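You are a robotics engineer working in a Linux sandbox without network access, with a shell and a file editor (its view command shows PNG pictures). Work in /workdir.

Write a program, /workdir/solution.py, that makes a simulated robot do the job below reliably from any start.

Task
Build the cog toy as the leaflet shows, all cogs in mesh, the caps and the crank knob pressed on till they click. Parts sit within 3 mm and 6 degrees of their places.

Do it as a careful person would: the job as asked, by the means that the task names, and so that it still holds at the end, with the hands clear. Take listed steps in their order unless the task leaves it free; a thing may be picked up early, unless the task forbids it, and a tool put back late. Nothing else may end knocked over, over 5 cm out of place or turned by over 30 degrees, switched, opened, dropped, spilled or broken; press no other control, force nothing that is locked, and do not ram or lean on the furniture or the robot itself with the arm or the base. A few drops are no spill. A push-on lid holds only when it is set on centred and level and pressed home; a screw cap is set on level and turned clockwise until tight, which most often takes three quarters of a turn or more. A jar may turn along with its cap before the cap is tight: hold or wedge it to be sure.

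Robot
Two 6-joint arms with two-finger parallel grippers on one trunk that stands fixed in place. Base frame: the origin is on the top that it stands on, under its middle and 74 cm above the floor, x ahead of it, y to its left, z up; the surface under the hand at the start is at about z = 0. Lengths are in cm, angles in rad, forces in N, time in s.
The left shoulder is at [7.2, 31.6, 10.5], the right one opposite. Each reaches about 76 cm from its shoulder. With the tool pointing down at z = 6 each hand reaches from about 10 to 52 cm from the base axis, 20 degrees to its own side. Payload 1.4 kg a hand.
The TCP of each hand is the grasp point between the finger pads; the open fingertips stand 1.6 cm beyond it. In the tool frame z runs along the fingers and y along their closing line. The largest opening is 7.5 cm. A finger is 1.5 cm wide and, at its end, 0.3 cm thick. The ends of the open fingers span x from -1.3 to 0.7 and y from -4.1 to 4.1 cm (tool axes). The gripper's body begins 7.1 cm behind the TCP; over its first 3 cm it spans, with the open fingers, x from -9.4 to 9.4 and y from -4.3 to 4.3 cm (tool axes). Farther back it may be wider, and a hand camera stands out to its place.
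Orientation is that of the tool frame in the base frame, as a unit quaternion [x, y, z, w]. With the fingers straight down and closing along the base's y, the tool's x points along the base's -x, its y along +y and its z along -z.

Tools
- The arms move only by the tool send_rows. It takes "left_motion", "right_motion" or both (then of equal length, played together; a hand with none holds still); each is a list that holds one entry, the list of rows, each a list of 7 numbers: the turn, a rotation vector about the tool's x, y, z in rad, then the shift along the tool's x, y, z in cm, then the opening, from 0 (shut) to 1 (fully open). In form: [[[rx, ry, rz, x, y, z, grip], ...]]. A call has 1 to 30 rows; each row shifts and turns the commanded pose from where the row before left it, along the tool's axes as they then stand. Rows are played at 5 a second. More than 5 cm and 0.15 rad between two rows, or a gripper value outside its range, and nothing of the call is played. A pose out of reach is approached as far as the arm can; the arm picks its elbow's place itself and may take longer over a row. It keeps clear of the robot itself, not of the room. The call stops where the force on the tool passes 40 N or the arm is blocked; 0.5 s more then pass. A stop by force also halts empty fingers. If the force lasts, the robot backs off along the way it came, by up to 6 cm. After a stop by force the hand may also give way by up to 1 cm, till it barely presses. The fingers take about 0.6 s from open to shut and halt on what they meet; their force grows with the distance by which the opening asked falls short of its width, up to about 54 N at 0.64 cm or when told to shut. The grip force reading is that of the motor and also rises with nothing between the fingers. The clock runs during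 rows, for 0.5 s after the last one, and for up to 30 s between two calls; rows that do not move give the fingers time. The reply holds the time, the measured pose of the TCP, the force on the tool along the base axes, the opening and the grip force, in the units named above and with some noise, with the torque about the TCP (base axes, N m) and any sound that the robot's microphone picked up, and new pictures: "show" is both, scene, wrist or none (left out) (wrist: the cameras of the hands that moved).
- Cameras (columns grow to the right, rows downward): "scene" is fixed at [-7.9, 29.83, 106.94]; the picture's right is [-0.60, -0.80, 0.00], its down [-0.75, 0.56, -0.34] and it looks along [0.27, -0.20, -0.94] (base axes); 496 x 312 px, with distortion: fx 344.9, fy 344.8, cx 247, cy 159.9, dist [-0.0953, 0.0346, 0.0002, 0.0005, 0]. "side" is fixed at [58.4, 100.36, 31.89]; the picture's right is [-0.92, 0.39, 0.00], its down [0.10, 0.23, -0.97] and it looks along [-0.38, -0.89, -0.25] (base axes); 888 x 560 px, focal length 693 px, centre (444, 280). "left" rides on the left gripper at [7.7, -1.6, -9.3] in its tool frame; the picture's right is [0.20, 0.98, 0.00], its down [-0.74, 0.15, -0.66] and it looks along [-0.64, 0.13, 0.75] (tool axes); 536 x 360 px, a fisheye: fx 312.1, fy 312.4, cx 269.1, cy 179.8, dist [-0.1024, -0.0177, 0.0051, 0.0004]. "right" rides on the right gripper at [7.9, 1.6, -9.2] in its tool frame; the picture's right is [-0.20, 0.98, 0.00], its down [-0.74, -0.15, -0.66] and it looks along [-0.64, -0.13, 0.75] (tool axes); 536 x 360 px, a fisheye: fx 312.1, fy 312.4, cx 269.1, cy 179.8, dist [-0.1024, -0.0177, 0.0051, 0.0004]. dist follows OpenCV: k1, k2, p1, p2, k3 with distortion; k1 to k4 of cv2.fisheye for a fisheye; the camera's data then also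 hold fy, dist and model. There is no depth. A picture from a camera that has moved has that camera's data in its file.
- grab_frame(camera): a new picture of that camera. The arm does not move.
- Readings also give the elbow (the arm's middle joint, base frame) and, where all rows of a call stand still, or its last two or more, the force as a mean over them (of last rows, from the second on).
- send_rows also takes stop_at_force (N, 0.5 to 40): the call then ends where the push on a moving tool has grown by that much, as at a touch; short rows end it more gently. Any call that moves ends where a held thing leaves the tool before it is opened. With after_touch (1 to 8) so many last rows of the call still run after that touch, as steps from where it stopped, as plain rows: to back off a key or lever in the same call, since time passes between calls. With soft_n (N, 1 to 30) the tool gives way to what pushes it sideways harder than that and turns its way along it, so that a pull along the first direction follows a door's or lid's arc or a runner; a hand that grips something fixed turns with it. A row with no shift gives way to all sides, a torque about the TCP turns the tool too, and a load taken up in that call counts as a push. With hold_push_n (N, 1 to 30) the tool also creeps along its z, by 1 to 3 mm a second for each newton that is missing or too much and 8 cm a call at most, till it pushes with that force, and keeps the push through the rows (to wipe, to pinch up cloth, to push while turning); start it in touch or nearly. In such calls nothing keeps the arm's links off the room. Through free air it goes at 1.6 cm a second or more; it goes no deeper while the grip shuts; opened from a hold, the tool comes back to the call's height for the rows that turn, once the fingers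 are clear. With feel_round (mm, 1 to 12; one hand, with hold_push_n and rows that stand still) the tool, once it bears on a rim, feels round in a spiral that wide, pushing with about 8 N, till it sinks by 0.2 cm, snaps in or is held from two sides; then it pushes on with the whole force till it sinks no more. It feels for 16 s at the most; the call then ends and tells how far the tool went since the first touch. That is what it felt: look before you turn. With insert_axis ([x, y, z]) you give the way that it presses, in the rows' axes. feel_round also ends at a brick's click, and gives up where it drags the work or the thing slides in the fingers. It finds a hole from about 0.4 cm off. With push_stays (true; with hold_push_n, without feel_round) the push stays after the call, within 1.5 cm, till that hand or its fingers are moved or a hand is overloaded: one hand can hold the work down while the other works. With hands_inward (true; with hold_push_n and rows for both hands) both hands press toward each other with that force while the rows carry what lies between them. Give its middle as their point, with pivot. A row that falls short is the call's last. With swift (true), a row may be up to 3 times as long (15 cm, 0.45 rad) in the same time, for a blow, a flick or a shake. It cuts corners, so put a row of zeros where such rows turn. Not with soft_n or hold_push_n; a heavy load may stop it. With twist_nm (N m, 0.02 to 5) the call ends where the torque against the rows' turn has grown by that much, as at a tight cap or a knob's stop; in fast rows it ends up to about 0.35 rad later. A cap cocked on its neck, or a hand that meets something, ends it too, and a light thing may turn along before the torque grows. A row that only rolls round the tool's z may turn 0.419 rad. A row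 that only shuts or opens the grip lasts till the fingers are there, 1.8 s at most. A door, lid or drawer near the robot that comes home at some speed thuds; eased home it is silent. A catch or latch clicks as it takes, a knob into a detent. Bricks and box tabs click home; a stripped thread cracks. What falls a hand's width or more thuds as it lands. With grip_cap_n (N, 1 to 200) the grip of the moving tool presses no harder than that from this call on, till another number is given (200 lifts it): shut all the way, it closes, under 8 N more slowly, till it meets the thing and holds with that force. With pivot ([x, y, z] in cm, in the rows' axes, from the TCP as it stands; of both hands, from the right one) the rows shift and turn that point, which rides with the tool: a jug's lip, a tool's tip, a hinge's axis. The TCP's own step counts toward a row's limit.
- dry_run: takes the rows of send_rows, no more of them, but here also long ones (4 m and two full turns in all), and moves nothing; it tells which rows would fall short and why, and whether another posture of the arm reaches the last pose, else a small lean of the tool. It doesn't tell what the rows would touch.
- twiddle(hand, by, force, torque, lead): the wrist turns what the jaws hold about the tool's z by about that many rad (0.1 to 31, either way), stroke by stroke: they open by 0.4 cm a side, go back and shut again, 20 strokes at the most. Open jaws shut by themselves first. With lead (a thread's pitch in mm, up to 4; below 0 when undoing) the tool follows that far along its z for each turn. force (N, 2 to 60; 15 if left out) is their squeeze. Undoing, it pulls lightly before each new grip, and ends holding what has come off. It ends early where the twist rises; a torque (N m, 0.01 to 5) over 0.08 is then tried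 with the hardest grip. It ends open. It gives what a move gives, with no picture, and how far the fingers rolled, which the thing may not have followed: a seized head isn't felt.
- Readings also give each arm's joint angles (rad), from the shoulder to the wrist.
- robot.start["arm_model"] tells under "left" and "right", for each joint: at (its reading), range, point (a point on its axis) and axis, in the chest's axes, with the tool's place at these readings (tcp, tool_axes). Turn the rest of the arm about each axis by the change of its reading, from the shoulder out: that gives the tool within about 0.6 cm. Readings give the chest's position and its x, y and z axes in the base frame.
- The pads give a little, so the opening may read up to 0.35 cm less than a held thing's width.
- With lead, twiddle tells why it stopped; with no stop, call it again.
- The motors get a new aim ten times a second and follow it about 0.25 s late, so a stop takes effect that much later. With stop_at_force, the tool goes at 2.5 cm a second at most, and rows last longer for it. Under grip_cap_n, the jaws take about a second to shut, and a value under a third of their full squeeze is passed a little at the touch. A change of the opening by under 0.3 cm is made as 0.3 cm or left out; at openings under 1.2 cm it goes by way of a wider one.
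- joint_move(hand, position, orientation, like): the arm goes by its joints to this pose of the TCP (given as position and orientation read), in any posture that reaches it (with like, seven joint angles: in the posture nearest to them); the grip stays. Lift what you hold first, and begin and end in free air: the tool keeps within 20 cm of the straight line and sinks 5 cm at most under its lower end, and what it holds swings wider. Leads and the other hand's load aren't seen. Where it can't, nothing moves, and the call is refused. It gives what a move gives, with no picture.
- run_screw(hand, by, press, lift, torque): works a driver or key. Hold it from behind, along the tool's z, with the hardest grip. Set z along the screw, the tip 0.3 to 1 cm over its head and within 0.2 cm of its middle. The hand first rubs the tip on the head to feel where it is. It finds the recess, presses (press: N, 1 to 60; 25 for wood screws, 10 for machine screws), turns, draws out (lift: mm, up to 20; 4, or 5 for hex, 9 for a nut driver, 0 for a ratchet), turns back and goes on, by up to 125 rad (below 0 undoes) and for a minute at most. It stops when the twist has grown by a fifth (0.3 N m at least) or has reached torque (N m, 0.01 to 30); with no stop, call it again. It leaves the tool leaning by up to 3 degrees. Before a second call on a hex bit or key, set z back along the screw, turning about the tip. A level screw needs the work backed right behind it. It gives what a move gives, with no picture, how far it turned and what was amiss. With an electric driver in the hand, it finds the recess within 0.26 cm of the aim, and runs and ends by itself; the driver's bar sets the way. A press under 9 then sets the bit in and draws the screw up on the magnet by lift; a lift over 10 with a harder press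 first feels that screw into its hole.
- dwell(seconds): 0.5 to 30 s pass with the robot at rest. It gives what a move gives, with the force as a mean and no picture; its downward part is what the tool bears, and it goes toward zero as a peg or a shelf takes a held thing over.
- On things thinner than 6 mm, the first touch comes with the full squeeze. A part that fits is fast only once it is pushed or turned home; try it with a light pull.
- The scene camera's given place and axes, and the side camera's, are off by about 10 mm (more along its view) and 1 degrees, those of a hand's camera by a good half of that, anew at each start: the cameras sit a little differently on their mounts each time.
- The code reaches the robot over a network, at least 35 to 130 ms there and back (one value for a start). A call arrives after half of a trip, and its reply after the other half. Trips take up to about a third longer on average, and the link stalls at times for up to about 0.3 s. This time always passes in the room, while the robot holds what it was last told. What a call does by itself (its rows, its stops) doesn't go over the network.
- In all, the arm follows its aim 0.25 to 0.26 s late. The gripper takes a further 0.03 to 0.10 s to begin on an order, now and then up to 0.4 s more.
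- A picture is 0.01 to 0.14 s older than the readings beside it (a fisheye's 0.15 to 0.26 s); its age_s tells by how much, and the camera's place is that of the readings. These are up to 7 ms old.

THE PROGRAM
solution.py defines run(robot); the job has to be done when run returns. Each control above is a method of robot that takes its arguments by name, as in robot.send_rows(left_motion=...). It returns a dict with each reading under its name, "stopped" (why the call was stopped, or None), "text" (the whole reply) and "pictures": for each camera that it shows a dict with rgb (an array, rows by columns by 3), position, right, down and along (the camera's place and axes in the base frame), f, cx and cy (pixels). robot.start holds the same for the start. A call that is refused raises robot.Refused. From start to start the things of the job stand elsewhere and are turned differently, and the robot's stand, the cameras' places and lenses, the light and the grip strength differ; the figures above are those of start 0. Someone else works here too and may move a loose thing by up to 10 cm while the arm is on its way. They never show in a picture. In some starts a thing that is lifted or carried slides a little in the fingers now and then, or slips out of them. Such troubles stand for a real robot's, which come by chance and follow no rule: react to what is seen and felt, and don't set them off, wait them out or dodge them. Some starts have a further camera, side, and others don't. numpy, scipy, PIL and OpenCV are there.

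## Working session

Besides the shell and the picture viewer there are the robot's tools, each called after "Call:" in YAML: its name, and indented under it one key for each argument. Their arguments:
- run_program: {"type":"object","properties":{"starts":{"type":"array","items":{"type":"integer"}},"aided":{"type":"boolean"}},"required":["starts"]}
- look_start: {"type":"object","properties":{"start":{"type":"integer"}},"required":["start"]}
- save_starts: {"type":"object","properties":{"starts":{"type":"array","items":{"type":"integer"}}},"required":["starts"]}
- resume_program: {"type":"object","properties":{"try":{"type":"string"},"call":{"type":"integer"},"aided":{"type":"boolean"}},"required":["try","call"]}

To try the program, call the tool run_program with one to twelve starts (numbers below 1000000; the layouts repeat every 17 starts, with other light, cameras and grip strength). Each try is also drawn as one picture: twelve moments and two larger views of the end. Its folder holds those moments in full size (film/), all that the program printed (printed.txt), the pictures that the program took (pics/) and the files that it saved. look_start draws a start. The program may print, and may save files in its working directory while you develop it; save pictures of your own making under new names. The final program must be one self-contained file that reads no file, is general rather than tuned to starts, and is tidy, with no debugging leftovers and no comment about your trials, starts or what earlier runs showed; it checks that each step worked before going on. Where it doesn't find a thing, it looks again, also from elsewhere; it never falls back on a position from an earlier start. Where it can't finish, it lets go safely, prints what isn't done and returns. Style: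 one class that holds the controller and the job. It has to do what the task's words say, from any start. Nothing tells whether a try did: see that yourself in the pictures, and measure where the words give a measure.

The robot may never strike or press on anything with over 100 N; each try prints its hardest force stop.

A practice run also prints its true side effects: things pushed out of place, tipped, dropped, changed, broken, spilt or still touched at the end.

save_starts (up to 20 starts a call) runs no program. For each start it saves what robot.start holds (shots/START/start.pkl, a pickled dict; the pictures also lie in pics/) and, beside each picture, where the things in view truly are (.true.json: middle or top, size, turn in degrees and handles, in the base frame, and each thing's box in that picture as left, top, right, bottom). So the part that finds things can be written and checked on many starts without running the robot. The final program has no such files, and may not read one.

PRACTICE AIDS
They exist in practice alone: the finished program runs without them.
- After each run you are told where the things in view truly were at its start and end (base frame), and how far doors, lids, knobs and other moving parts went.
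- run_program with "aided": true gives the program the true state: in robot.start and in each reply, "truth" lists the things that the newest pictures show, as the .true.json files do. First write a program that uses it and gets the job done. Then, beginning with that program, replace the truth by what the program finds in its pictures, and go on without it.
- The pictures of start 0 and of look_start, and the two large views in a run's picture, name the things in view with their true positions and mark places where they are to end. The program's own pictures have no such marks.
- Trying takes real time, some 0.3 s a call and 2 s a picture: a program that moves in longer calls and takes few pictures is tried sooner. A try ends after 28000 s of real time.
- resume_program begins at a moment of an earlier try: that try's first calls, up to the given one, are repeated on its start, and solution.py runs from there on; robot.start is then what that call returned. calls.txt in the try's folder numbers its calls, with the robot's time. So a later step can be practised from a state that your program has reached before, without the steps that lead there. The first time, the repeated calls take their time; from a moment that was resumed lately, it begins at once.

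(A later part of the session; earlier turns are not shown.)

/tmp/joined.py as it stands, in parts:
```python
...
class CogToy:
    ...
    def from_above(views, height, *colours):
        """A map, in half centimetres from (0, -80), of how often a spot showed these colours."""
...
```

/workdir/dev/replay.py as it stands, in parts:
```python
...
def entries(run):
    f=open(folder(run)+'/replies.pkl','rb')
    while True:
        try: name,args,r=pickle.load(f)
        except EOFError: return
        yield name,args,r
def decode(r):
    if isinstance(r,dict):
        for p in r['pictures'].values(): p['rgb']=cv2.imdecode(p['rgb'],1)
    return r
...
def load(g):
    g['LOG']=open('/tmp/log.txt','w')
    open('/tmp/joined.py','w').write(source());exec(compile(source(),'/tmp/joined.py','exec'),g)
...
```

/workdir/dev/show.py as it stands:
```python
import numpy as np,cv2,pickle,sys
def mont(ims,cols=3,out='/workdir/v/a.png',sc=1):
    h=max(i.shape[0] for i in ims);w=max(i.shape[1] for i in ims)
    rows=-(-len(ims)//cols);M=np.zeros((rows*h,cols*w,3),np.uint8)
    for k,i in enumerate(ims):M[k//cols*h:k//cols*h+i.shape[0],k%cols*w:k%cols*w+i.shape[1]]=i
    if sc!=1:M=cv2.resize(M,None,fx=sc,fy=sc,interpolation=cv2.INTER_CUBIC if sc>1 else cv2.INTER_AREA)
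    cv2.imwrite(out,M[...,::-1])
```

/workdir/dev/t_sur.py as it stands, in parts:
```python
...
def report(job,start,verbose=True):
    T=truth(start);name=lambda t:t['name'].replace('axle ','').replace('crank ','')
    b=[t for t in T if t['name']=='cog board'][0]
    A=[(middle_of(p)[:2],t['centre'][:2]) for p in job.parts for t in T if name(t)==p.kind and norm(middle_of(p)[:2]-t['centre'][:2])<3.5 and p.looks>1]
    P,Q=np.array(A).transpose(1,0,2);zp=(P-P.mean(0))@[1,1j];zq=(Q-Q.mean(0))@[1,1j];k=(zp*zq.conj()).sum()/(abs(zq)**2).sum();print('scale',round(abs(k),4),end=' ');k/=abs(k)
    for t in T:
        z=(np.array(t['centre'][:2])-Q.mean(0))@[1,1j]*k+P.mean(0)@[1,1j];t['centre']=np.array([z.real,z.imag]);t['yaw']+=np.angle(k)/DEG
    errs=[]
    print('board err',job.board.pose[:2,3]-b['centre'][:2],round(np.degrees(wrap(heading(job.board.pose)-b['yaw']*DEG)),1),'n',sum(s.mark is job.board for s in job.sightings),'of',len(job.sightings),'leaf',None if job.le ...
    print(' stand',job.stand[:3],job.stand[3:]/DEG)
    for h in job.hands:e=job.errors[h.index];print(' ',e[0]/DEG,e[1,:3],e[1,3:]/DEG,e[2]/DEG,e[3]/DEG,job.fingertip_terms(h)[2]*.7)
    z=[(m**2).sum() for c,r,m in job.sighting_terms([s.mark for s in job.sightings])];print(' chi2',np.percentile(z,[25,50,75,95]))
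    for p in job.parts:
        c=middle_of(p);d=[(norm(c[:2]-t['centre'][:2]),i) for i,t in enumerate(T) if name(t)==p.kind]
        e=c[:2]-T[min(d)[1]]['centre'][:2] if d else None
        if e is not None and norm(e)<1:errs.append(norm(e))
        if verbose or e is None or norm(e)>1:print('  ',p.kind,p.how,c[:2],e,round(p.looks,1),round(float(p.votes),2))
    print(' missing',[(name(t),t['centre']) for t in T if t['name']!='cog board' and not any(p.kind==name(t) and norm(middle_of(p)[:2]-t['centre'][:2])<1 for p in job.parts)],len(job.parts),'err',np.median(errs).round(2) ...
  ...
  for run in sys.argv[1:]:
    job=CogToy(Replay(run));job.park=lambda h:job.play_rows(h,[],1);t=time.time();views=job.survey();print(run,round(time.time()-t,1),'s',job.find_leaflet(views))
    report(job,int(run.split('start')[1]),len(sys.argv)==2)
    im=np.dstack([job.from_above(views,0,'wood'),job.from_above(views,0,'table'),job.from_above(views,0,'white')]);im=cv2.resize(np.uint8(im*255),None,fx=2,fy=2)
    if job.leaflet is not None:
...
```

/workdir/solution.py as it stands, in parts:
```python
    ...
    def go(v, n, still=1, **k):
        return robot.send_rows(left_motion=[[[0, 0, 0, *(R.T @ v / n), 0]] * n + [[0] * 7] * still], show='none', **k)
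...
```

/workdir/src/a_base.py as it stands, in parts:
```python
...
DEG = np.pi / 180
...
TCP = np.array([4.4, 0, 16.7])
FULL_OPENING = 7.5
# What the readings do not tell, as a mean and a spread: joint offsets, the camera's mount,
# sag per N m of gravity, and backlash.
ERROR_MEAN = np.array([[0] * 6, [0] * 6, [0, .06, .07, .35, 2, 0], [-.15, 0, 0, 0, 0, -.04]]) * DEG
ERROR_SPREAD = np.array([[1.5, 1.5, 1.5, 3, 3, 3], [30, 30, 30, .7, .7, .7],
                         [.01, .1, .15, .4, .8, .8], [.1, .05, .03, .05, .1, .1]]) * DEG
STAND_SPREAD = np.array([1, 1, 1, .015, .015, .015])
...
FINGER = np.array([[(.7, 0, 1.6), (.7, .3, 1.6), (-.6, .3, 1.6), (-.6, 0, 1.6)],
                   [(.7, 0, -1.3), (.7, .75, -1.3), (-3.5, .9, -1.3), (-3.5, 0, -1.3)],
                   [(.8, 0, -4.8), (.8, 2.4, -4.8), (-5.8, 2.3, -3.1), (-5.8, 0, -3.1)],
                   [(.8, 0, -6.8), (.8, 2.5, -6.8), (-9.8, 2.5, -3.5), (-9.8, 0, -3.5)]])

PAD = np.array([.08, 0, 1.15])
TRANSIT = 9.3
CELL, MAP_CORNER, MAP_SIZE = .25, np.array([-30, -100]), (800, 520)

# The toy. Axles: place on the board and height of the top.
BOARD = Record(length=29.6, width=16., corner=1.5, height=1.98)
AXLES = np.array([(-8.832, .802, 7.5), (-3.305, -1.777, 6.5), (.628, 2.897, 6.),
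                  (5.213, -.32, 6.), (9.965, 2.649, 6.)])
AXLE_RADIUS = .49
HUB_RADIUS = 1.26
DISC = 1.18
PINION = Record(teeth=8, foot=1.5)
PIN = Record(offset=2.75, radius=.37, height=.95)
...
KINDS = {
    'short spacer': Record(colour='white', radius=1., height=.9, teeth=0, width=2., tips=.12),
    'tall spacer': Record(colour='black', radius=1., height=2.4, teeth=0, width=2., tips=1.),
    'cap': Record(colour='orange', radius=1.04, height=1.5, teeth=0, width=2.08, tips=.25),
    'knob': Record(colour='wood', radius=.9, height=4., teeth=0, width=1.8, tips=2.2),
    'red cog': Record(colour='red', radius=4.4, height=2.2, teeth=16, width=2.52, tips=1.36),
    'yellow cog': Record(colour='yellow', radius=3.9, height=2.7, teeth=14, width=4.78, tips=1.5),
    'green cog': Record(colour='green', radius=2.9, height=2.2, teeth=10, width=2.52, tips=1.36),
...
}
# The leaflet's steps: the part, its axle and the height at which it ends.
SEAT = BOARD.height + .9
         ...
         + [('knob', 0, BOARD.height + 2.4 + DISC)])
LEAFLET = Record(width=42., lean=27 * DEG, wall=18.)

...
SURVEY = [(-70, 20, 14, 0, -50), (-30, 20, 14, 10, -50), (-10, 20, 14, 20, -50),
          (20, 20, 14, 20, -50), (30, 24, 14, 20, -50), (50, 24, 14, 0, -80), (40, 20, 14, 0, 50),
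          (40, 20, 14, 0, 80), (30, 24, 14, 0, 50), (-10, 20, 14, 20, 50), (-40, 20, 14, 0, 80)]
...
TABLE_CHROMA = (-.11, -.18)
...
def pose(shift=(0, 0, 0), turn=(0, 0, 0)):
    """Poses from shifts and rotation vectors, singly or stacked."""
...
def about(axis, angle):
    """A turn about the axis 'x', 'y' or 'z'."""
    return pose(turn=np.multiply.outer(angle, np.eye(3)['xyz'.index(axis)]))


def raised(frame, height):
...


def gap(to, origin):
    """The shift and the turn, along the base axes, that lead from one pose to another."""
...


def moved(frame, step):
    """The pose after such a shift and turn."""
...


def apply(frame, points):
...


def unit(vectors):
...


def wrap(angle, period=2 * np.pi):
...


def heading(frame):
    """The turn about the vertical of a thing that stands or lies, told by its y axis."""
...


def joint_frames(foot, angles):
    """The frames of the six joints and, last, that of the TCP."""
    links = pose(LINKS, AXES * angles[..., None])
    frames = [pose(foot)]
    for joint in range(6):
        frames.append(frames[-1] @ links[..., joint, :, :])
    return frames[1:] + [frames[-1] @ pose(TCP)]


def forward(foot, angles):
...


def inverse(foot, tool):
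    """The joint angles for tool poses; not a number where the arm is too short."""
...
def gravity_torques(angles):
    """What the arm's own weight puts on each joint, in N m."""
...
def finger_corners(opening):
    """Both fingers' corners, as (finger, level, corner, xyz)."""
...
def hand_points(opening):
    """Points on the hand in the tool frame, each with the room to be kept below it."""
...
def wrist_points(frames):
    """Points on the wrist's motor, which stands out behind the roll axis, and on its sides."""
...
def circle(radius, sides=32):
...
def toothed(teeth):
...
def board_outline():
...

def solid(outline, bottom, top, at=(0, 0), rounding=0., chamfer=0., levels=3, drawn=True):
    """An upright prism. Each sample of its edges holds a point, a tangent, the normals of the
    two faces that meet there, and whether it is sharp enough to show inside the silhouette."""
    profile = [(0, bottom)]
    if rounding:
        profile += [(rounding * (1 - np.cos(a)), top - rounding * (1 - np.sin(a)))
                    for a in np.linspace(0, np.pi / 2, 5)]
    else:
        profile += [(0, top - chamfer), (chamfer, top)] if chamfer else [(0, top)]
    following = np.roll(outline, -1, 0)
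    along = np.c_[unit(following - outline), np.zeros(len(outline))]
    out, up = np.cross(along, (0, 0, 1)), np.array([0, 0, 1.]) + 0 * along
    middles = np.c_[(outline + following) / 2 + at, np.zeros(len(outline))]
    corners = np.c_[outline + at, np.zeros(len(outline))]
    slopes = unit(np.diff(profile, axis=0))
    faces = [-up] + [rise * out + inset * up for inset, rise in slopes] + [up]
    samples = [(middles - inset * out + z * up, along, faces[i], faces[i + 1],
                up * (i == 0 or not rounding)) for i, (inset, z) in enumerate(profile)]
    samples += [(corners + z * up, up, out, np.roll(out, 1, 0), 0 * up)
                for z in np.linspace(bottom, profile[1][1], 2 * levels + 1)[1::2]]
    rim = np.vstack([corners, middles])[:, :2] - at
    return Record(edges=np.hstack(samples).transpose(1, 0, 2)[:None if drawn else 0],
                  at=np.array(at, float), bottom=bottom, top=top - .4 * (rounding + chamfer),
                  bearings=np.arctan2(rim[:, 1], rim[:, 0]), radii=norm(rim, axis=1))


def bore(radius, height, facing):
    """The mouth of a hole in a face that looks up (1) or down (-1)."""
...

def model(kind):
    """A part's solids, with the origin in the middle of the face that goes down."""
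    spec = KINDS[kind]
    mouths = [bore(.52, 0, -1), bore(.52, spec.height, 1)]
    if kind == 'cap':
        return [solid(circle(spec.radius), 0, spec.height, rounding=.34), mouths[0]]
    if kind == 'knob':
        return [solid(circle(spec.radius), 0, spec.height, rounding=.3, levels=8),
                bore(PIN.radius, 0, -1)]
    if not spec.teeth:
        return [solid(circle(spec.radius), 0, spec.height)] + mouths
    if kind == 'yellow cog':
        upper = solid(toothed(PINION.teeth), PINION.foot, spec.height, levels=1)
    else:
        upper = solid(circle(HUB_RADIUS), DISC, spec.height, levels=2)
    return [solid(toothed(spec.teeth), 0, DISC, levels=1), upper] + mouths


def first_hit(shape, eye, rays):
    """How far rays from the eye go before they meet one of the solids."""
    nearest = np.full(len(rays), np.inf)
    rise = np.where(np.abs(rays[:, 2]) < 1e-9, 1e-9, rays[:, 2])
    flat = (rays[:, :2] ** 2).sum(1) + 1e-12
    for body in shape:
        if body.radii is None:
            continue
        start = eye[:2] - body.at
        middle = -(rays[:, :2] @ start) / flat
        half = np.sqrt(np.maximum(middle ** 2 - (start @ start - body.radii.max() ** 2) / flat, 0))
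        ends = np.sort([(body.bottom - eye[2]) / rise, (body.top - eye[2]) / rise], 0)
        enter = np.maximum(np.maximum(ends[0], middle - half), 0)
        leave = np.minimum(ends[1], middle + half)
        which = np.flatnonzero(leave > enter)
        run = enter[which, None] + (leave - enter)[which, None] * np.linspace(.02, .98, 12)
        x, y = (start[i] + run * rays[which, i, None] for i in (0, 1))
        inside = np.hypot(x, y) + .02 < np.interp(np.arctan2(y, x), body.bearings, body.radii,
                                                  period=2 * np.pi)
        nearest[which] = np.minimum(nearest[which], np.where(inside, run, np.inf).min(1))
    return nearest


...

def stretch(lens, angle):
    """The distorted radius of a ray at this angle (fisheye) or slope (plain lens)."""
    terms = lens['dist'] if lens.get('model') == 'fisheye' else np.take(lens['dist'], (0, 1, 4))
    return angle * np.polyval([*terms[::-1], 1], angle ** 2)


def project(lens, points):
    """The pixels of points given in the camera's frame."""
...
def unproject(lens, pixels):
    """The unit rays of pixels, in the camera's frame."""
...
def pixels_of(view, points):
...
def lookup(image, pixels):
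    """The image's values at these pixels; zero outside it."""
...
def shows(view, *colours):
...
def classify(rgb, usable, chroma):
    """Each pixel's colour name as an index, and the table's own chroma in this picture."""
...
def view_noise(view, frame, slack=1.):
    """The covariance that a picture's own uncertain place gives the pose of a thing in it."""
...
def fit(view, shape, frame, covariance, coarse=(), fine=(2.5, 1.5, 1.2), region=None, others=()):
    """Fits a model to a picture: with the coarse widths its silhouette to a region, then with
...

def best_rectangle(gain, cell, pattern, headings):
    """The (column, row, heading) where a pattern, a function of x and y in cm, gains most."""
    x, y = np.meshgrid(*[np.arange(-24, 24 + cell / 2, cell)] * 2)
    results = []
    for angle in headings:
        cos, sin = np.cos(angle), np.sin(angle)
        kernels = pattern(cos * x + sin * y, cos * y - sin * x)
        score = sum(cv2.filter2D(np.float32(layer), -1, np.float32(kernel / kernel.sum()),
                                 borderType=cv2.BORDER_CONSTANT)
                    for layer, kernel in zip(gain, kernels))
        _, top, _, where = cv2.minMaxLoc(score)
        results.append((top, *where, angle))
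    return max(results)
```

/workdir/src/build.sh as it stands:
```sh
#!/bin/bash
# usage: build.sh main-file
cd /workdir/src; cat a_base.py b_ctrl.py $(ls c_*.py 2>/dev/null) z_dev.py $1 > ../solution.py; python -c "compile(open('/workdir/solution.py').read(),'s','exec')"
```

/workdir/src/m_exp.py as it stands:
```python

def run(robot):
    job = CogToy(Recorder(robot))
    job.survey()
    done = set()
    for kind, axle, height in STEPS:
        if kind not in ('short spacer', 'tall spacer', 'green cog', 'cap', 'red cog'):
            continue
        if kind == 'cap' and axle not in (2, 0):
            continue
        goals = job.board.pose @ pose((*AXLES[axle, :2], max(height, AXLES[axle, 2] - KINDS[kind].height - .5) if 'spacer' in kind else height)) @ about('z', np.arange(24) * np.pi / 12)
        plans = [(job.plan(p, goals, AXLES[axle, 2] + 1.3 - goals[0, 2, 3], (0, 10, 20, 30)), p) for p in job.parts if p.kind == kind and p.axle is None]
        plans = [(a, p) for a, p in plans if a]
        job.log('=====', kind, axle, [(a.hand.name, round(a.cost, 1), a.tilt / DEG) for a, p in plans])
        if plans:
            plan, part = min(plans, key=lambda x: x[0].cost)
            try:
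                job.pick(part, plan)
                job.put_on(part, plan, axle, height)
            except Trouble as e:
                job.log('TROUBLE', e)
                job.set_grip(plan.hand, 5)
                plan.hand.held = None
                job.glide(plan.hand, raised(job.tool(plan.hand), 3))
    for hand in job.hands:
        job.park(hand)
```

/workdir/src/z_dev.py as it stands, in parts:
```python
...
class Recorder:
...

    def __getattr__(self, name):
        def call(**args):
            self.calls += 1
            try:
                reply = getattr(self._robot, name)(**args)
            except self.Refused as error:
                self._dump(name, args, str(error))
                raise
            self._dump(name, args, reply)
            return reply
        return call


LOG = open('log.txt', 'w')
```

```bash
cd /workdir; grep -n "board\|=====" runs/008_start9/log.txt | cut -c1-120; cd dev; cat > t_v.py <<'EOF'
from replay import *
from show import *
E=list(entries('008_start9'))
ims=[]
for c in sys.argv[1:]:
    r=decode(E[int(c)][2]); ims.append(list(r['pictures'].values())[0]['rgb'])
mont(ims,3)
EOF
python t_v.py 88 112 120 178 208 233
```

```text
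24:22 ===== short spacer 1 [('left', np.float64(0.3), np.float64(10.0)), ('left', np.float64(0.4), np.float64(0.0)), ('r
36:30 board 0.9189648 282 [ 0.23 -0.09 -0.04 -0.    0.   -0.  ] [0.01 0.01 0.02 0.   0.   0.  ]
45:38 board 0.92010564 269 [-0.01  0.01 -0.02  0.    0.    0.  ] [0.01 0.01 0.02 0.   0.   0.  ]
56:52 ===== short spacer 2 [('left', np.float64(0.4), np.float64(10.0)), ('left', np.float64(0.4), np.float64(10.0)), ('
69:61 board 0.92083067 327 [ 0.07 -0.15 -0.15 -0.01  0.01 -0.  ] [0.01 0.01 0.01 0.   0.   0.  ]
75:66 board 0.9258142 316 [ 0.01  0.07  0.01  0.   -0.    0.  ] [0.01 0.01 0.01 0.   0.   0.  ]
83:77 ===== short spacer 3 [('left', np.float64(0.6), np.float64(10.0)), ('left', np.float64(0.6), np.float64(10.0))]
98:88 board 0.54740244 258 [ 0.09  0.06  0.03 -0.   -0.   -0.  ] [0.02 0.02 0.03 0.   0.   0.  ]
107:96 board 0.55476105 246 [ 0.37 -0.01  0.01  0.   -0.01  0.02] [0.03 0.01 0.03 0.   0.   0.  ]
113:105 ===== short spacer 4 [('left', np.float64(1.4), np.float64(20.0))]
124:112 board 0.8509023 200 [ 0.51  0.07 -0.12  0.01  0.01 -0.01] [0.02 0.01 0.02 0.   0.   0.  ]
133:120 board 0.48857757 188 [-0.46 -0.1   0.14 -0.   -0.01  0.01] [0.02 0.01 0.03 0.   0.   0.  ]
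144:134 ===== tall spacer 0 [('left', np.float64(0.4), np.float64(10.0))]
158:144 board 0.84443194 373 [ 0.22 -0.04 -0.04  0.    0.    0.  ] [0.01 0.02 0.02 0.   0.   0.  ]
167:152 board 0.8610422 339 [ 0.06  0.04 -0.01 -0.    0.    0.  ] [0.01 0.02 0.02 0.   0.   0.  ]
178:166 ===== green cog 2 [('right', np.float64(0.2), np.float64(0.0))]
190:174 board 0.8824335 307 [-0.05 -0.13 -0.22 -0.    0.01 -0.  ] [0.01 0.01 0.02 0.   0.   0.  ]
197:180 board 0.88709533 306 [-0.   -0.02  0.01 -0.    0.   -0.  ] [0.01 0.01 0.01 0.   0.   0.  ]
208:194 ===== red cog 0 [('right', np.float64(0.4), np.float64(10.0))]
222:204 board 0.85790664 85 [ 0.17 -0.1  -0.24 -0.    0.   -0.  ] [0.03 0.01 0.04 0.   0.   0.  ]
231:212 board 0.82818425 94 [ 0.01  0.03  0.01 -0.    0.    0.  ] [0.03 0.01 0.04 0.   0.   0.  ]
238:222 ===== cap 0 [('left', np.float64(0.3), np.float64(0.0)), ('left', np.float64(0.3), np.float64(0.0)), ('right', n
253:233 board 0.8030054 334 [ 0.11  0.05 -0.08  0.    0.    0.  ] [0.01 0.01 0.02 0.   0.   0.  ]
260:239 board 0.780882 319 [0.08 0.06 0.   0.   0.   0.01] [0.01 0.01 0.02 0.   0.   0.  ]
271:253 ===== cap 2 [('left', np.float64(0.4), np.float64(10.0)), ('right', np.float64(0.3), np.float64(10.0)), ('right'
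283:261 board 0.7882059 326 [ 0.07 -0.1  -0.11 -0.    0.   -0.  ] [0.01 0.01 0.02 0.   0.   0.  ]
292:269 board 0.7639299 307 [-0.03  0.04  0.01 -0.    0.    0.  ] [0.01 0.01 0.02 0.   0.   0.  ]Traceback (most recent call last):
  File "/workdir/dev/t_v.py", line 6, in <module>
    r=decode(E[int(c)][2]); ims.append(list(r['pictures'].values())[0]['rgb'])
                                       ~~~~~~~~~~~~~~~~~~~~~~~~~~~~^^^
IndexError: list index out of range
```

```bash
cd /workdir/dev; python t_v.py 88 112 120 174 204 233
```

```text
(no output)
```

View /workdir/v/a.png

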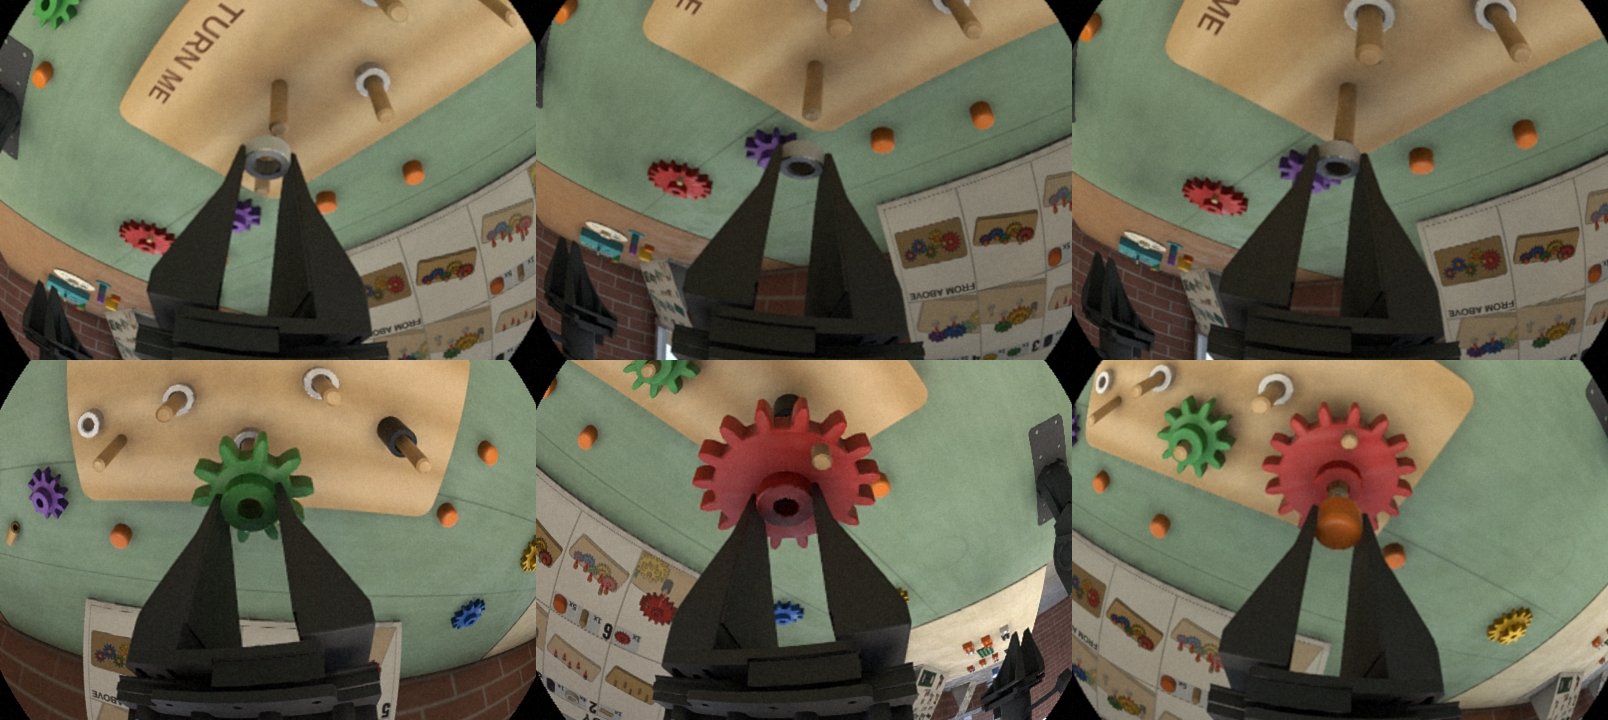

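```bash
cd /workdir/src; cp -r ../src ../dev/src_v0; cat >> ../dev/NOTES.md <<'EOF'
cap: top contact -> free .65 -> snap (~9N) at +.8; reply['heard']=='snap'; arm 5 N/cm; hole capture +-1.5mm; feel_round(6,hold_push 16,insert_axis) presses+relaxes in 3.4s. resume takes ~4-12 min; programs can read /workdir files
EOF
python - <<'EOF'
import re
s=open('a_base.py').read()
s=s.replace("""PAD = np.array([.08, 0, 1.15])
TRANSIT = 9.3
CELL,""","""PAD = np.array([.08, 0, 1.15])
TILTS = np.array([-25, -12, 0, 10, 20, 30, 37, 44]) * DEG
TRANSIT = 12.5
HOVER = 3.5
UP = np.array([0, 0, 1.])
# The map of heights: its cell, its corner and its rows and columns.
CELL,""")
s=s.replace("height=1.5, teeth=0, width=2.08, tips=.25)","height=1.5, teeth=0, width=2.08, tips=.4)")
s=s.replace("height=4., teeth=0, width=1.8, tips=2.2)","height=4., teeth=0, width=1.8, tips=2.4)")
a=s.index("# The leaflet's steps"); b=s.index("LEAFLET = ")
s=s[:a]+'''PRESSED = ('cap', 'knob')
# The leaflet's steps: the part, its axle and the height at which it ends.
SEAT = BOARD.height + .9
STEPS = [Record(kind=kind, axle=axle, height=height) for kind, axle, height in (
    [('short spacer', axle, BOARD.height) for axle in (1, 2, 3, 4)]
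    + [('tall spacer', 0, BOARD.height), ('green cog', 2, SEAT), ('yellow cog', 1, SEAT),
       ('blue cog', 3, SEAT), ('purple cog', 4, SEAT), ('red cog', 0, BOARD.height + 2.4)]
    + [('cap', axle, AXLES[axle, 2] - .85) for axle in range(5)]
    + [('knob', 0, BOARD.height + 2.4 + DISC)])]
# The cog that each one meshes with when it is put on, and that one's teeth at its level.
MATES = {'yellow cog': ('green cog', 10), 'blue cog': ('green cog', 10),
         'purple cog': ('blue cog', 12), 'red cog': ('yellow cog', PINION.teeth)}
'''+s[b:]
# solids
s=s.replace("def solid(outline, bottom, top, at=(0, 0), rounding=0., chamfer=0., levels=3, drawn=True):","def solid(outline, bottom, top, at=(0, 0), rounding=0., chamfer=0., levels=3):")
s=s.replace("edges=np.hstack(samples).transpose(1, 0, 2)[:None if drawn else 0],\n                  at=","edges=np.hstack(samples).transpose(1, 0, 2), at=")
s=s.replace("""at=np.array(at, float), bottom=bottom, top=top - .4 * (rounding + chamfer),
""","""at=np.array(at, float),
                  bottom=bottom, top=top - .4 * (rounding + chamfer),
""")
a=s.index("def model(kind):"); b=s.index("def first_hit")
s=s[:a]+'''def model(kind):
    """A part's solids, with the origin in the middle of the face that goes down."""
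    spec = KINDS[kind]
    mouths = [bore(.52, 0, -1), bore(.52, spec.height, 1)]
    if kind == 'cap':
        return [solid(circle(spec.radius), 0, spec.height, rounding=.34), mouths[0]]
    if kind == 'knob':
        return [solid(circle(spec.radius), 0, spec.height, rounding=.3, levels=8),
                bore(PIN.radius, 0, -1)]
    if not spec.teeth:
        return [solid(circle(spec.radius), 0, spec.height)] + mouths
    upper = [solid(circle(HUB_RADIUS), DISC, spec.height, levels=2)]
    if kind == 'yellow cog':
        upper = [solid(toothed(PINION.teeth), PINION.foot, spec.height, levels=1)]
    if kind == 'red cog':
        upper += [solid(circle(PIN.radius, 12), DISC, DISC + PIN.height, (PIN.offset, 0), chamfer=.1)]
    return [solid(toothed(spec.teeth), 0, DISC, levels=1)] + upper + mouths


def board_model():
    return [solid(board_outline(), 0, BOARD.height, levels=1)] + [
        solid(circle(AXLE_RADIUS, 16), BOARD.height, top, (x, y), chamfer=.15, levels=7)
        for x, y, top in AXLES]


def solids(shape):
    return [body for body in shape if body.radii is not None]


def placed(shape, seat):
    """A model's solids as they stand at an upright pose."""
    return [Record(edges=body.edges @ seat[:3, :3].T + np.outer((1, 0, 0, 0, 0), seat[:3, 3]),
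                   at=seat[:2, :2] @ body.at + seat[:2, 3], bearings=body.bearings + heading(seat),
                   radii=body.radii, bottom=body.bottom + seat[2, 3], top=body.top + seat[2, 3])
            for body in solids(shape)]


def drum(body, margin=0.):
    """Points on the two rims of the cylinder round a solid."""
    rim = circle(body.radii.max() + margin, 16) + body.at
    return np.array([(x, y, z) for x, y in rim for z in (body.bottom, body.top)])


def twins(kind):
    """The turns of a part after which it looks the same, or nearly."""
    spec = KINDS[kind]
    if spec.teeth:
        return about('z', np.arange(spec.teeth) * 2 * np.pi / spec.teeth)
    return np.array([np.eye(4), raised(about('y', np.pi), spec.height)])


def nearest_twin(kind, frame, like):
    frames, column = frame @ twins(kind), 0 if KINDS[kind].teeth else 2
    return frames[(frames[:, :3, column] @ like[:3, column]).argmax()]


def middle_of(kind, frame):
    return frame[..., :3, 3] + frame[..., :3, 2] * KINDS[kind].height / 2


def posture(frame):
    return 'upright' if frame[2, 2] > .6 else 'inverted' if frame[2, 2] < -.6 else 'lying'


def resting(kind, spot, yaw, lean):
    """The pose of a part that touches a spot, its axis leaning so far from the vertical."""
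    spec = KINDS[kind]
    middle = spec.height / 2 * np.abs(np.cos(lean)) + spec.radius * np.abs(np.sin(lean))
    return (raised(pose(spot), middle) @ about('z', yaw) @ about('y', lean)
            @ pose((0, 0, -spec.height / 2)))


def loose(shift, turn, lift=0., lean=0.):
    """The covariance of a thing that may have slid and turned on what it stands on."""
    return np.diag(np.square([shift, shift, lift, lean, lean, turn]))


'''+s[b:]
s=s.replace("""    for body in shape:
        if body.radii is None:
            continue
        start""","""    for body in solids(shape):
        start""")
s=s.replace('''def stretch(lens, angle):
    """The distorted radius of a ray at this angle (fisheye) or slope (plain lens)."""
    terms = lens['dist'] if lens.get('model') == 'fisheye' else np.take(lens['dist'], (0, 1, 4))
    return angle * np.polyval([*terms[::-1], 1], angle ** 2)
''','''def stretch(lens, angle):
    """The radius at which the fisheye shows a ray at this angle from its axis."""
    return angle * np.polyval([*lens['dist'][::-1], 1], angle ** 2)
''')
open('a_base.py','w').write(s)
EOF
cat > b_ctrl.py <<'EOF'


class CogToy:
    """The controller of both arms and the job. A step that fails raises RuntimeError."""

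    def __init__(self, robot):
        self.robot = robot
        self.hands = [self.new_hand(robot.start, name, index)
                      for index, name in enumerate(('left', 'right'))]
        self.stand = np.zeros(6)
        self.errors = np.array([ERROR_MEAN, ERROR_MEAN])
        self.sightings = []
        self.models = {**{kind: model(kind) for kind in KINDS}, 'board': board_model()}
        self.parts = []
        self.last_seen = {}
        self.board = None
        self.leaflet = None
        self.furniture = self.map_furniture()
        self.reply = None
        self.clicks = 0
        self.take_readings(robot.start)

    # ------------------------------------------------------------ readings and calibration

    @staticmethod
    def new_hand(start, name, index):
        arm, side = start['arm_model'][name], 1 if name == 'right' else -1
        signs = np.array([side, 1, 1, 1, side, side])
        return Record(name=name, index=index, side=side, signs=signs,
                      foot=np.add(arm['point'][0], start['chest position']) * (1, 1, 0),
                      limits=np.sort((np.array(arm['range'])[JOINTS].T - JOINT_ZERO) * signs, 0),
                      angles=None, play=np.zeros(6), grip=1., chroma=np.array(TABLE_CHROMA),
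                      mount=None, tips=None, held=None)

    def take_readings(self, reply):
        self.reply = reply
        self.clicks += any(sound in str(reply.get('heard')) for sound in ('snap', 'click'))
        for hand in self.hands:
            angles = (np.array(reply[hand.name + '_joint angles'])[JOINTS] - JOINT_ZERO) * hand.signs
            if hand.angles is not None:
                hand.play = (hand.play + (angles - hand.angles) / .003).clip(-1, 1)
            turn = Rotation.from_quat(reply[hand.name + '_orientation']).as_rotvec()
            hand.angles, hand.reading = angles, pose(reply[hand.name + '_position'], turn)
            hand.opening = reply[hand.name + '_opening']
            if hand.held:
                hand.held.pose = self.tool(hand) @ hand.held.in_hand

    def bend(self, index, torques, play):
        """How far the joints truly stand from their readings."""
        errors = self.errors[index]
        return errors[..., 0, :] + errors[..., 2, :] * torques + errors[..., 3, :] * play

    def true_pose(self, hand, angles, play=0):
        angles = angles + self.bend(hand.index, gravity_torques(angles), play)
        return pose(self.stand[:3], self.stand[3:]) @ forward(hand.foot, angles)

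    def tool(self, hand):
        """Where the hand truly is."""
        rest = inv(forward(hand.foot, hand.angles)) @ hand.reading
        return self.true_pose(hand, hand.angles, hand.play) @ rest

    def angles_for(self, hand, tool, play=0, rounds=2):
        """The joint readings at which the hand truly has this pose."""
        true = angles = inverse(hand.foot, inv(pose(self.stand[:3], self.stand[3:])) @ tool)
        for _ in range(rounds):
            angles = true - self.bend(hand.index, gravity_torques(np.nan_to_num(angles)), play)
        return angles

    def camera_of(self, shot, change=np.zeros((3, 6))):
        """Where a hand camera truly was, if need be with stand, joints and mount changed."""
        stand, mount = self.stand + change[0], self.errors[shot.index, 1] + change[2]
        angles = shot.angles + self.bend(shot.index, shot.torques, shot.play) + change[1]
        return (pose(stand[:3], stand[3:]) @ forward(shot.foot, angles) @ shot.mount
                @ pose(mount[..., :3], mount[..., 3:]))

    def in_hand_pixels(self, hand, points, change=np.zeros(6)):
        mount = self.errors[hand.index, 1] + change
        return project(hand.lens, apply(inv(hand.mount @ pose(mount[:3], mount[3:])), points))

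    def note(self, view, found, mark, frame):
        """Keeps a fit, which put a landmark at this pose, for the calibration."""
        covariance = found.covariance + view_noise(view, frame)
        self.sightings.append(Record(
            **vars(view.shot), seen=inv(view.camera) @ frame, offset=found.offset,
            whiten=np.linalg.cholesky(inv(covariance)).T, mark=mark))

    def calibrate(self, rounds, views):
        """Adjusts the arms' errors and the landmarks to all sightings and to the fingertips,
        and then the places of these views."""
        marks = list({id(each.mark): each.mark for each in self.sightings}.values())
        spread = np.r_[STAND_SPREAD, ERROR_SPREAD.ravel(), ERROR_SPREAD.ravel(),
                       np.tile((20, 20, 1), len(marks))]
        for _ in range(rounds):
            normal, gradient = np.diag(spread ** -2.), np.zeros(len(spread))
            gradient[:54] = np.r_[self.stand, (self.errors - ERROR_MEAN).ravel()] / spread[:54] ** 2
            terms = [self.fingertip_terms(hand) for hand in self.hands if hand.tips is not None]
            for columns, rows, misfit in terms + self.sighting_terms(marks):
                normal[np.ix_(columns, columns)] += rows.T @ rows
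                gradient[columns] += rows.T @ misfit
            step = -np.linalg.solve(normal, gradient)
            self.stand = self.stand + step[:6]
            self.errors = self.errors + step[6:54].reshape(2, 4, 6)
            for mark, (x, y, yaw) in zip(marks, step[54:].reshape(-1, 3)):
                mark.pose = moved(mark.pose, np.array([x, y, 0, 0, 0, yaw]))
        for view in views:
            view.camera = self.camera_of(view.shot)

    def fingertip_terms(self, hand):
        tips = finger_corners(FULL_OPENING)[:, 0, 0] + np.outer((1, -1), (0, .06, 0))
        misfit = np.array([(self.in_hand_pixels(hand, tips, change) - hand.tips).ravel() / .7
                           for change in 1e-5 * np.eye(7)[:, 1:]])
        return 12 + 24 * hand.index + np.arange(6), (misfit[1:] - misfit[0]).T / 1e-5, misfit[0]

    def sighting_terms(self, marks):
        if not self.sightings:
            return []
        each = Record(**{key: np.array([getattr(one, key) for one in self.sightings])
                         for key in vars(self.sightings[0]) if key != 'mark'})
        places = np.array([one.mark.pose for one in self.sightings])
        gaps = np.stack([gap(places, self.camera_of(each, change.reshape(3, 6)) @ each.seen)
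                         for change in 1e-5 * np.eye(19)[:, 1:]], -1)
        slopes = each.whiten @ (gaps[..., 1:] - gaps[..., :1]) / 1e-5
        misfit = (each.whiten @ (gaps[..., :1] - each.offset[..., None]))[..., 0]
        joints = slopes[..., 6:12]
        rows = np.concatenate([slopes, joints * each.torques[:, None], joints * each.play[:, None],
                               each.whiten[..., [0, 1, 5]]], -1)
        size = (misfit ** 2).sum(1)
        trust = (1 + size / max(8, 3 * np.median(size))) ** -.5
        first = {id(mark): 54 + 3 * number for number, mark in enumerate(marks)}
        return [(np.r_[:6, 6 + 24 * one.index + np.arange(24), first[id(one.mark)] + np.arange(3)],
                 rows[i] * trust[i], misfit[i] * trust[i]) for i, one in enumerate(self.sightings)]

    # ------------------------------------------------------------ what is in the way

    def map_furniture(self):
        """A map of the heights of the robot's own stand, of the leaflet and of the wall."""
        ground = np.zeros(MAP_SIZE, np.float32)
        stamp(ground, circle(6.5), 60)
        for hand in self.hands:
            stamp(ground, circle(5.5) + hand.foot[:2], 16)
            stamp(ground, np.array([(-1, -1), (-1, 1), (1, 1), (1, -1)]) * (3.8, 10.4) + hand.foot[:2], .6)
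        if self.leaflet is not None:
            cells = np.dstack(np.indices(MAP_SIZE)[::-1]) * CELL + MAP_CORNER - self.leaflet[:2, 3]
            behind, along = np.moveaxis(cells @ self.leaflet[:2, :2], 2, 0)
            slope = ((behind + .8) / np.tan(LEAFLET.lean)).clip(0, 29)
            ground += np.where(behind > LEAFLET.wall, 80,
                               slope * (np.abs(along) < LEAFLET.width / 2 + 1.5))
        return ground

    def heights(self, without=None):
        """A map of how high all things stand, each a little wider than it is. Of the part that
        is left out, only a crank pin stays."""
        ground = self.furniture.copy()
        bodies = [(body, part.pose) for part in self.loose_parts() for body in solids(self.models[part.kind])
                  if part is not without or body.at.any()]
        if self.board:
            rim = board_outline() + .3 * np.sign(board_outline())
            stamp(ground, apply(self.board.pose, np.c_[rim, 0 * rim[:, 0]]), BOARD.height)
            bodies += [(body, self.board.pose) for body in self.toy()[1:]]
        for body, frame in bodies:
            stamp(ground, apply(frame, drum(body, .5)), apply(frame, drum(body))[:, 2].max())
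        return ground

    def room(self, hand, angles, ground, opening, load=None):
        """The least height to spare under the hand, and under what it carries, at these readings."""
        points = hand_points(opening)
        if load:
            spec = KINDS[load.kind]
            rims = np.array([(x * size, y * size, z) for x, y in circle(spec.radius, 12)
                             for size, z in ((1, 0), (1, spec.height), (.6, 0), (.2, 0))])
            points = np.vstack([points, np.c_[apply(load.in_hand, rims), np.zeros(len(rims))]])
        angles = angles + self.bend(hand.index, gravity_torques(angles), 0)
        stand = pose(self.stand[:3], self.stand[3:])
        frames = [stand @ frame for frame in joint_frames(hand.foot, angles)]
        spots = apply(frames[-1], points[:, :3]) - points[:, 3:] * UP
        spots = np.concatenate([spots, wrist_points(frames)], -2)
        return (spots[..., 2] - height_at(ground, spots)).min(-1)

    @staticmethod
    def leeway(hand, angles):
        """How far the tightest joint is from its limit."""
        return np.nan_to_num(np.minimum(angles - hand.limits[0], hand.limits[1] - angles).min(-1),
                             nan=-1)

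    # ------------------------------------------------------------ moving

    def play_rows(self, hand, readings=(), still=0, **options):
        """Takes the hand through these poses, as its readings would tell them."""
        poses = np.concatenate([hand.reading[None], np.reshape(readings, (-1, 4, 4))])
        steps = gap(inv(poses[:-1]) @ poses[1:], np.eye(4))
        steps = np.vstack([np.roll(steps, 3, 1), np.zeros((still, 6))])
        rows = [[*map(float, step), float(hand.grip)] for step in steps]
        batches = np.array_split(np.arange(len(rows)), -(-len(rows) // 30))
        for batch in batches:
            show = options.get('show', 'none') if batch is batches[-1] else 'none'
            self.take_readings(self.robot.send_rows(
                **{hand.name + '_motion': [[rows[i] for i in batch]], **options, 'show': show}))
            self.log_reply(hand)  #dbg
            stopped = self.reply['stopped'] or next((key for key in self.reply if 'reach' in key), None)
            if hand.held and stopped:
                self.take_readings(self.robot.dwell(seconds=.8))
                self.log_reply(hand)  #dbg
            if hand.held and hand.opening < KINDS[hand.held.kind].width - .9:
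                part, hand.held = hand.held, None
                self.forget(part)
                raise RuntimeError(f'the {part.kind} slipped out of the fingers')
            if stopped:
                return stopped
        return None

    def joint_path(self, hand, stops):
        """Joint angles from where the hand is through these stops, a row apart."""
        path = [hand.angles]
        for stop in stops:
            poses = forward(hand.foot, np.linspace(path[-1], stop, 9))
            steps = gap(poses[1:], poses[:-1])
            rows = 8 * max(norm(steps[:, :3], axis=1).max() / 4, norm(steps[:, 3:], axis=1).max() / .13)
            path += list(np.linspace(path[-1], stop, int(rows) + 2)[1:])
        return np.array(path[1:])

    def stance(self, hand, bearing, reach=20., height=14., tilt=5., roll=0.):
        """A pose told from the arm's foot; bearing and roll in degrees toward the other arm."""
        return (pose(hand.foot) @ about('z', hand.side * bearing * DEG) @ pose((reach, 0, height))
                @ about('y', -tilt * DEG) @ about('z', hand.side * roll * DEG) @ about('y', np.pi))

    def overhead(self, hand, angles, height):
        """Joint angles above these, high enough to cross the table."""
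        tool = self.true_pose(hand, angles)
        rise = max(0., height - tool[2, 3])
        outward = np.array([np.cos(angles[0]), np.sin(angles[0]), 0])
        steps = np.array([(*(-pull * outward[:2]), rise, *(lean * np.cross(outward, UP)))
                          for pull in (0, 2, 4, 7) for lean in np.arange(0, 41, 5) * DEG])
        options = self.angles_for(hand, moved(tool, steps))
        fine = self.leeway(hand, options) > 3 * DEG
        return options[fine.argmax()] if fine.any() else angles

    def travel(self, hand, goal, tucked=False, **options):
        """Goes to a pose by the shortest of a few ways that keeps clear of all things."""
        there = self.angles_for(hand, goal)
        if self.leeway(hand, there) < 0:
            raise RuntimeError('a pose is out of reach')
        folded = self.angles_for(hand, self.stance(hand, 0))
        ways = [] if tucked else [[there]]
        for height in (TRANSIT, TRANSIT + 3):
            up, down = (self.overhead(hand, angles, height) for angles in (hand.angles, there))
            tucks = [np.r_[angles[0], folded[1:5], angles[5]] for angles in (up, down)]
            ways += [[up, there], [down, there], [up, down, there], [up, tucks[0], there],
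                     [up, *tucks, down, there]][3 * tucked:]
        ground, opening = self.heights(), max(hand.opening, hand.grip * FULL_OPENING)
        enough = min(1.2, *self.room(hand, np.array([hand.angles, there]), ground, opening, hand.held) - .15)
        best = Record(spare=-np.inf)
        for way in ways:
            path = self.joint_path(hand, way)
            between = np.linspace([hand.angles, *path[:-1]], path, 4)[1:]
            spare = self.room(hand, between, ground, opening, hand.held).min()
            if spare > best.spare + .1:
                best = Record(spare=spare, path=path)
            if spare >= enough:
                break
        self.log('travel', hand.name, goal[:3, 3], 'way', len(way), 'rows', len(best.path), round(best.spare, 2), round(enough, 2))  #dbg
        if best.spare < min(enough, 0) - .3:
            raise RuntimeError('there is no clear way')
        stopped = self.play_rows(hand, forward(hand.foot, best.path), **options)
        if stopped:
            raise RuntimeError(stopped)

    def glide(self, hand, goal, stride=1., **options):
        """Goes to a pose along a straight line."""
        here = self.tool(hand)
        step = gap(goal, here)
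        count = int(max(norm(step[:3]) / stride, norm(step[3:]) / .1)) + 1
        poses = moved(here, np.outer(np.arange(1, count + 1) / count, step))
        angles = self.angles_for(hand, poses, hand.play)
        if self.leeway(hand, angles).min() < 0:
            raise RuntimeError('a pose is out of reach')
        stopped = self.play_rows(hand, forward(hand.foot, angles), **{'still': 1, **options})
        miss = gap(self.tool(hand), goal)  #dbg
        self.log('  glide', step[:3], 'miss', miss[:3], miss[3:] / DEG, 'F', self.reply[hand.name + '_force'])  #dbg
        if stopped:
            raise RuntimeError(stopped)

    def close_in(self, hand, goal, heights, within):
        """Comes down to a pose by these heights, working off what friction leaves it aside."""
        for height in heights:
            self.glide(hand, raised(goal, height))
        for _ in range(3):
            miss = gap(self.tool(hand), goal)
            if norm(miss[:2]) < within:
                break
            self.glide(hand, raised(goal, min(miss[2], heights[-1])))

    def sink(self, hand, depth):
        """Lowers the hand gently and tells how far it fell short; then it barely presses."""
        goal = raised(self.tool(hand), -depth)
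        self.glide(hand, goal, .3, still=2)
        short = self.tool(hand)[2, 3] - goal[2, 3]
        if short > .55:
            self.glide(hand, raised(self.tool(hand), short - .35))
        return short

    def feel(self, hand, force, width):
        """Feels for the hole in a spiral so many mm wide, then pushes straight down."""
        down = [float(each) for each in -self.tool(hand)[2, :3]]
        self.play_rows(hand, still=5, hold_push_n=force, feel_round=width, insert_axis=down)

    def set_grip(self, hand, opening):
        hand.grip = float(np.clip(opening / FULL_OPENING, 0, 1))
        self.play_rows(hand, still=1)

    def park(self, hand):
        goal = self.stance(hand, -45, 19)
        if norm(gap(goal, self.tool(hand))[:3]) > 4:
            self.travel(hand, goal)

    def log(self, *words):  #dbg
        print(self.robot.calls, *words, file=LOG, flush=True)  #dbg

    def log_reply(self, hand):  #dbg
        extra = {k: v for k, v in self.reply.items() if not k.startswith(('left_', 'right_', 'chest', 'right joints', 'left joints', 'stopped in')) and k not in ('text', 'pictures', 'time', 'truth') and v}  #dbg
        if extra:  #dbg
            self.log('  REPLY', extra, 'opening', hand.opening)  #dbg
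EOF
cat > c_1look.py <<'EOF'

    # ------------------------------------------------------------ pictures

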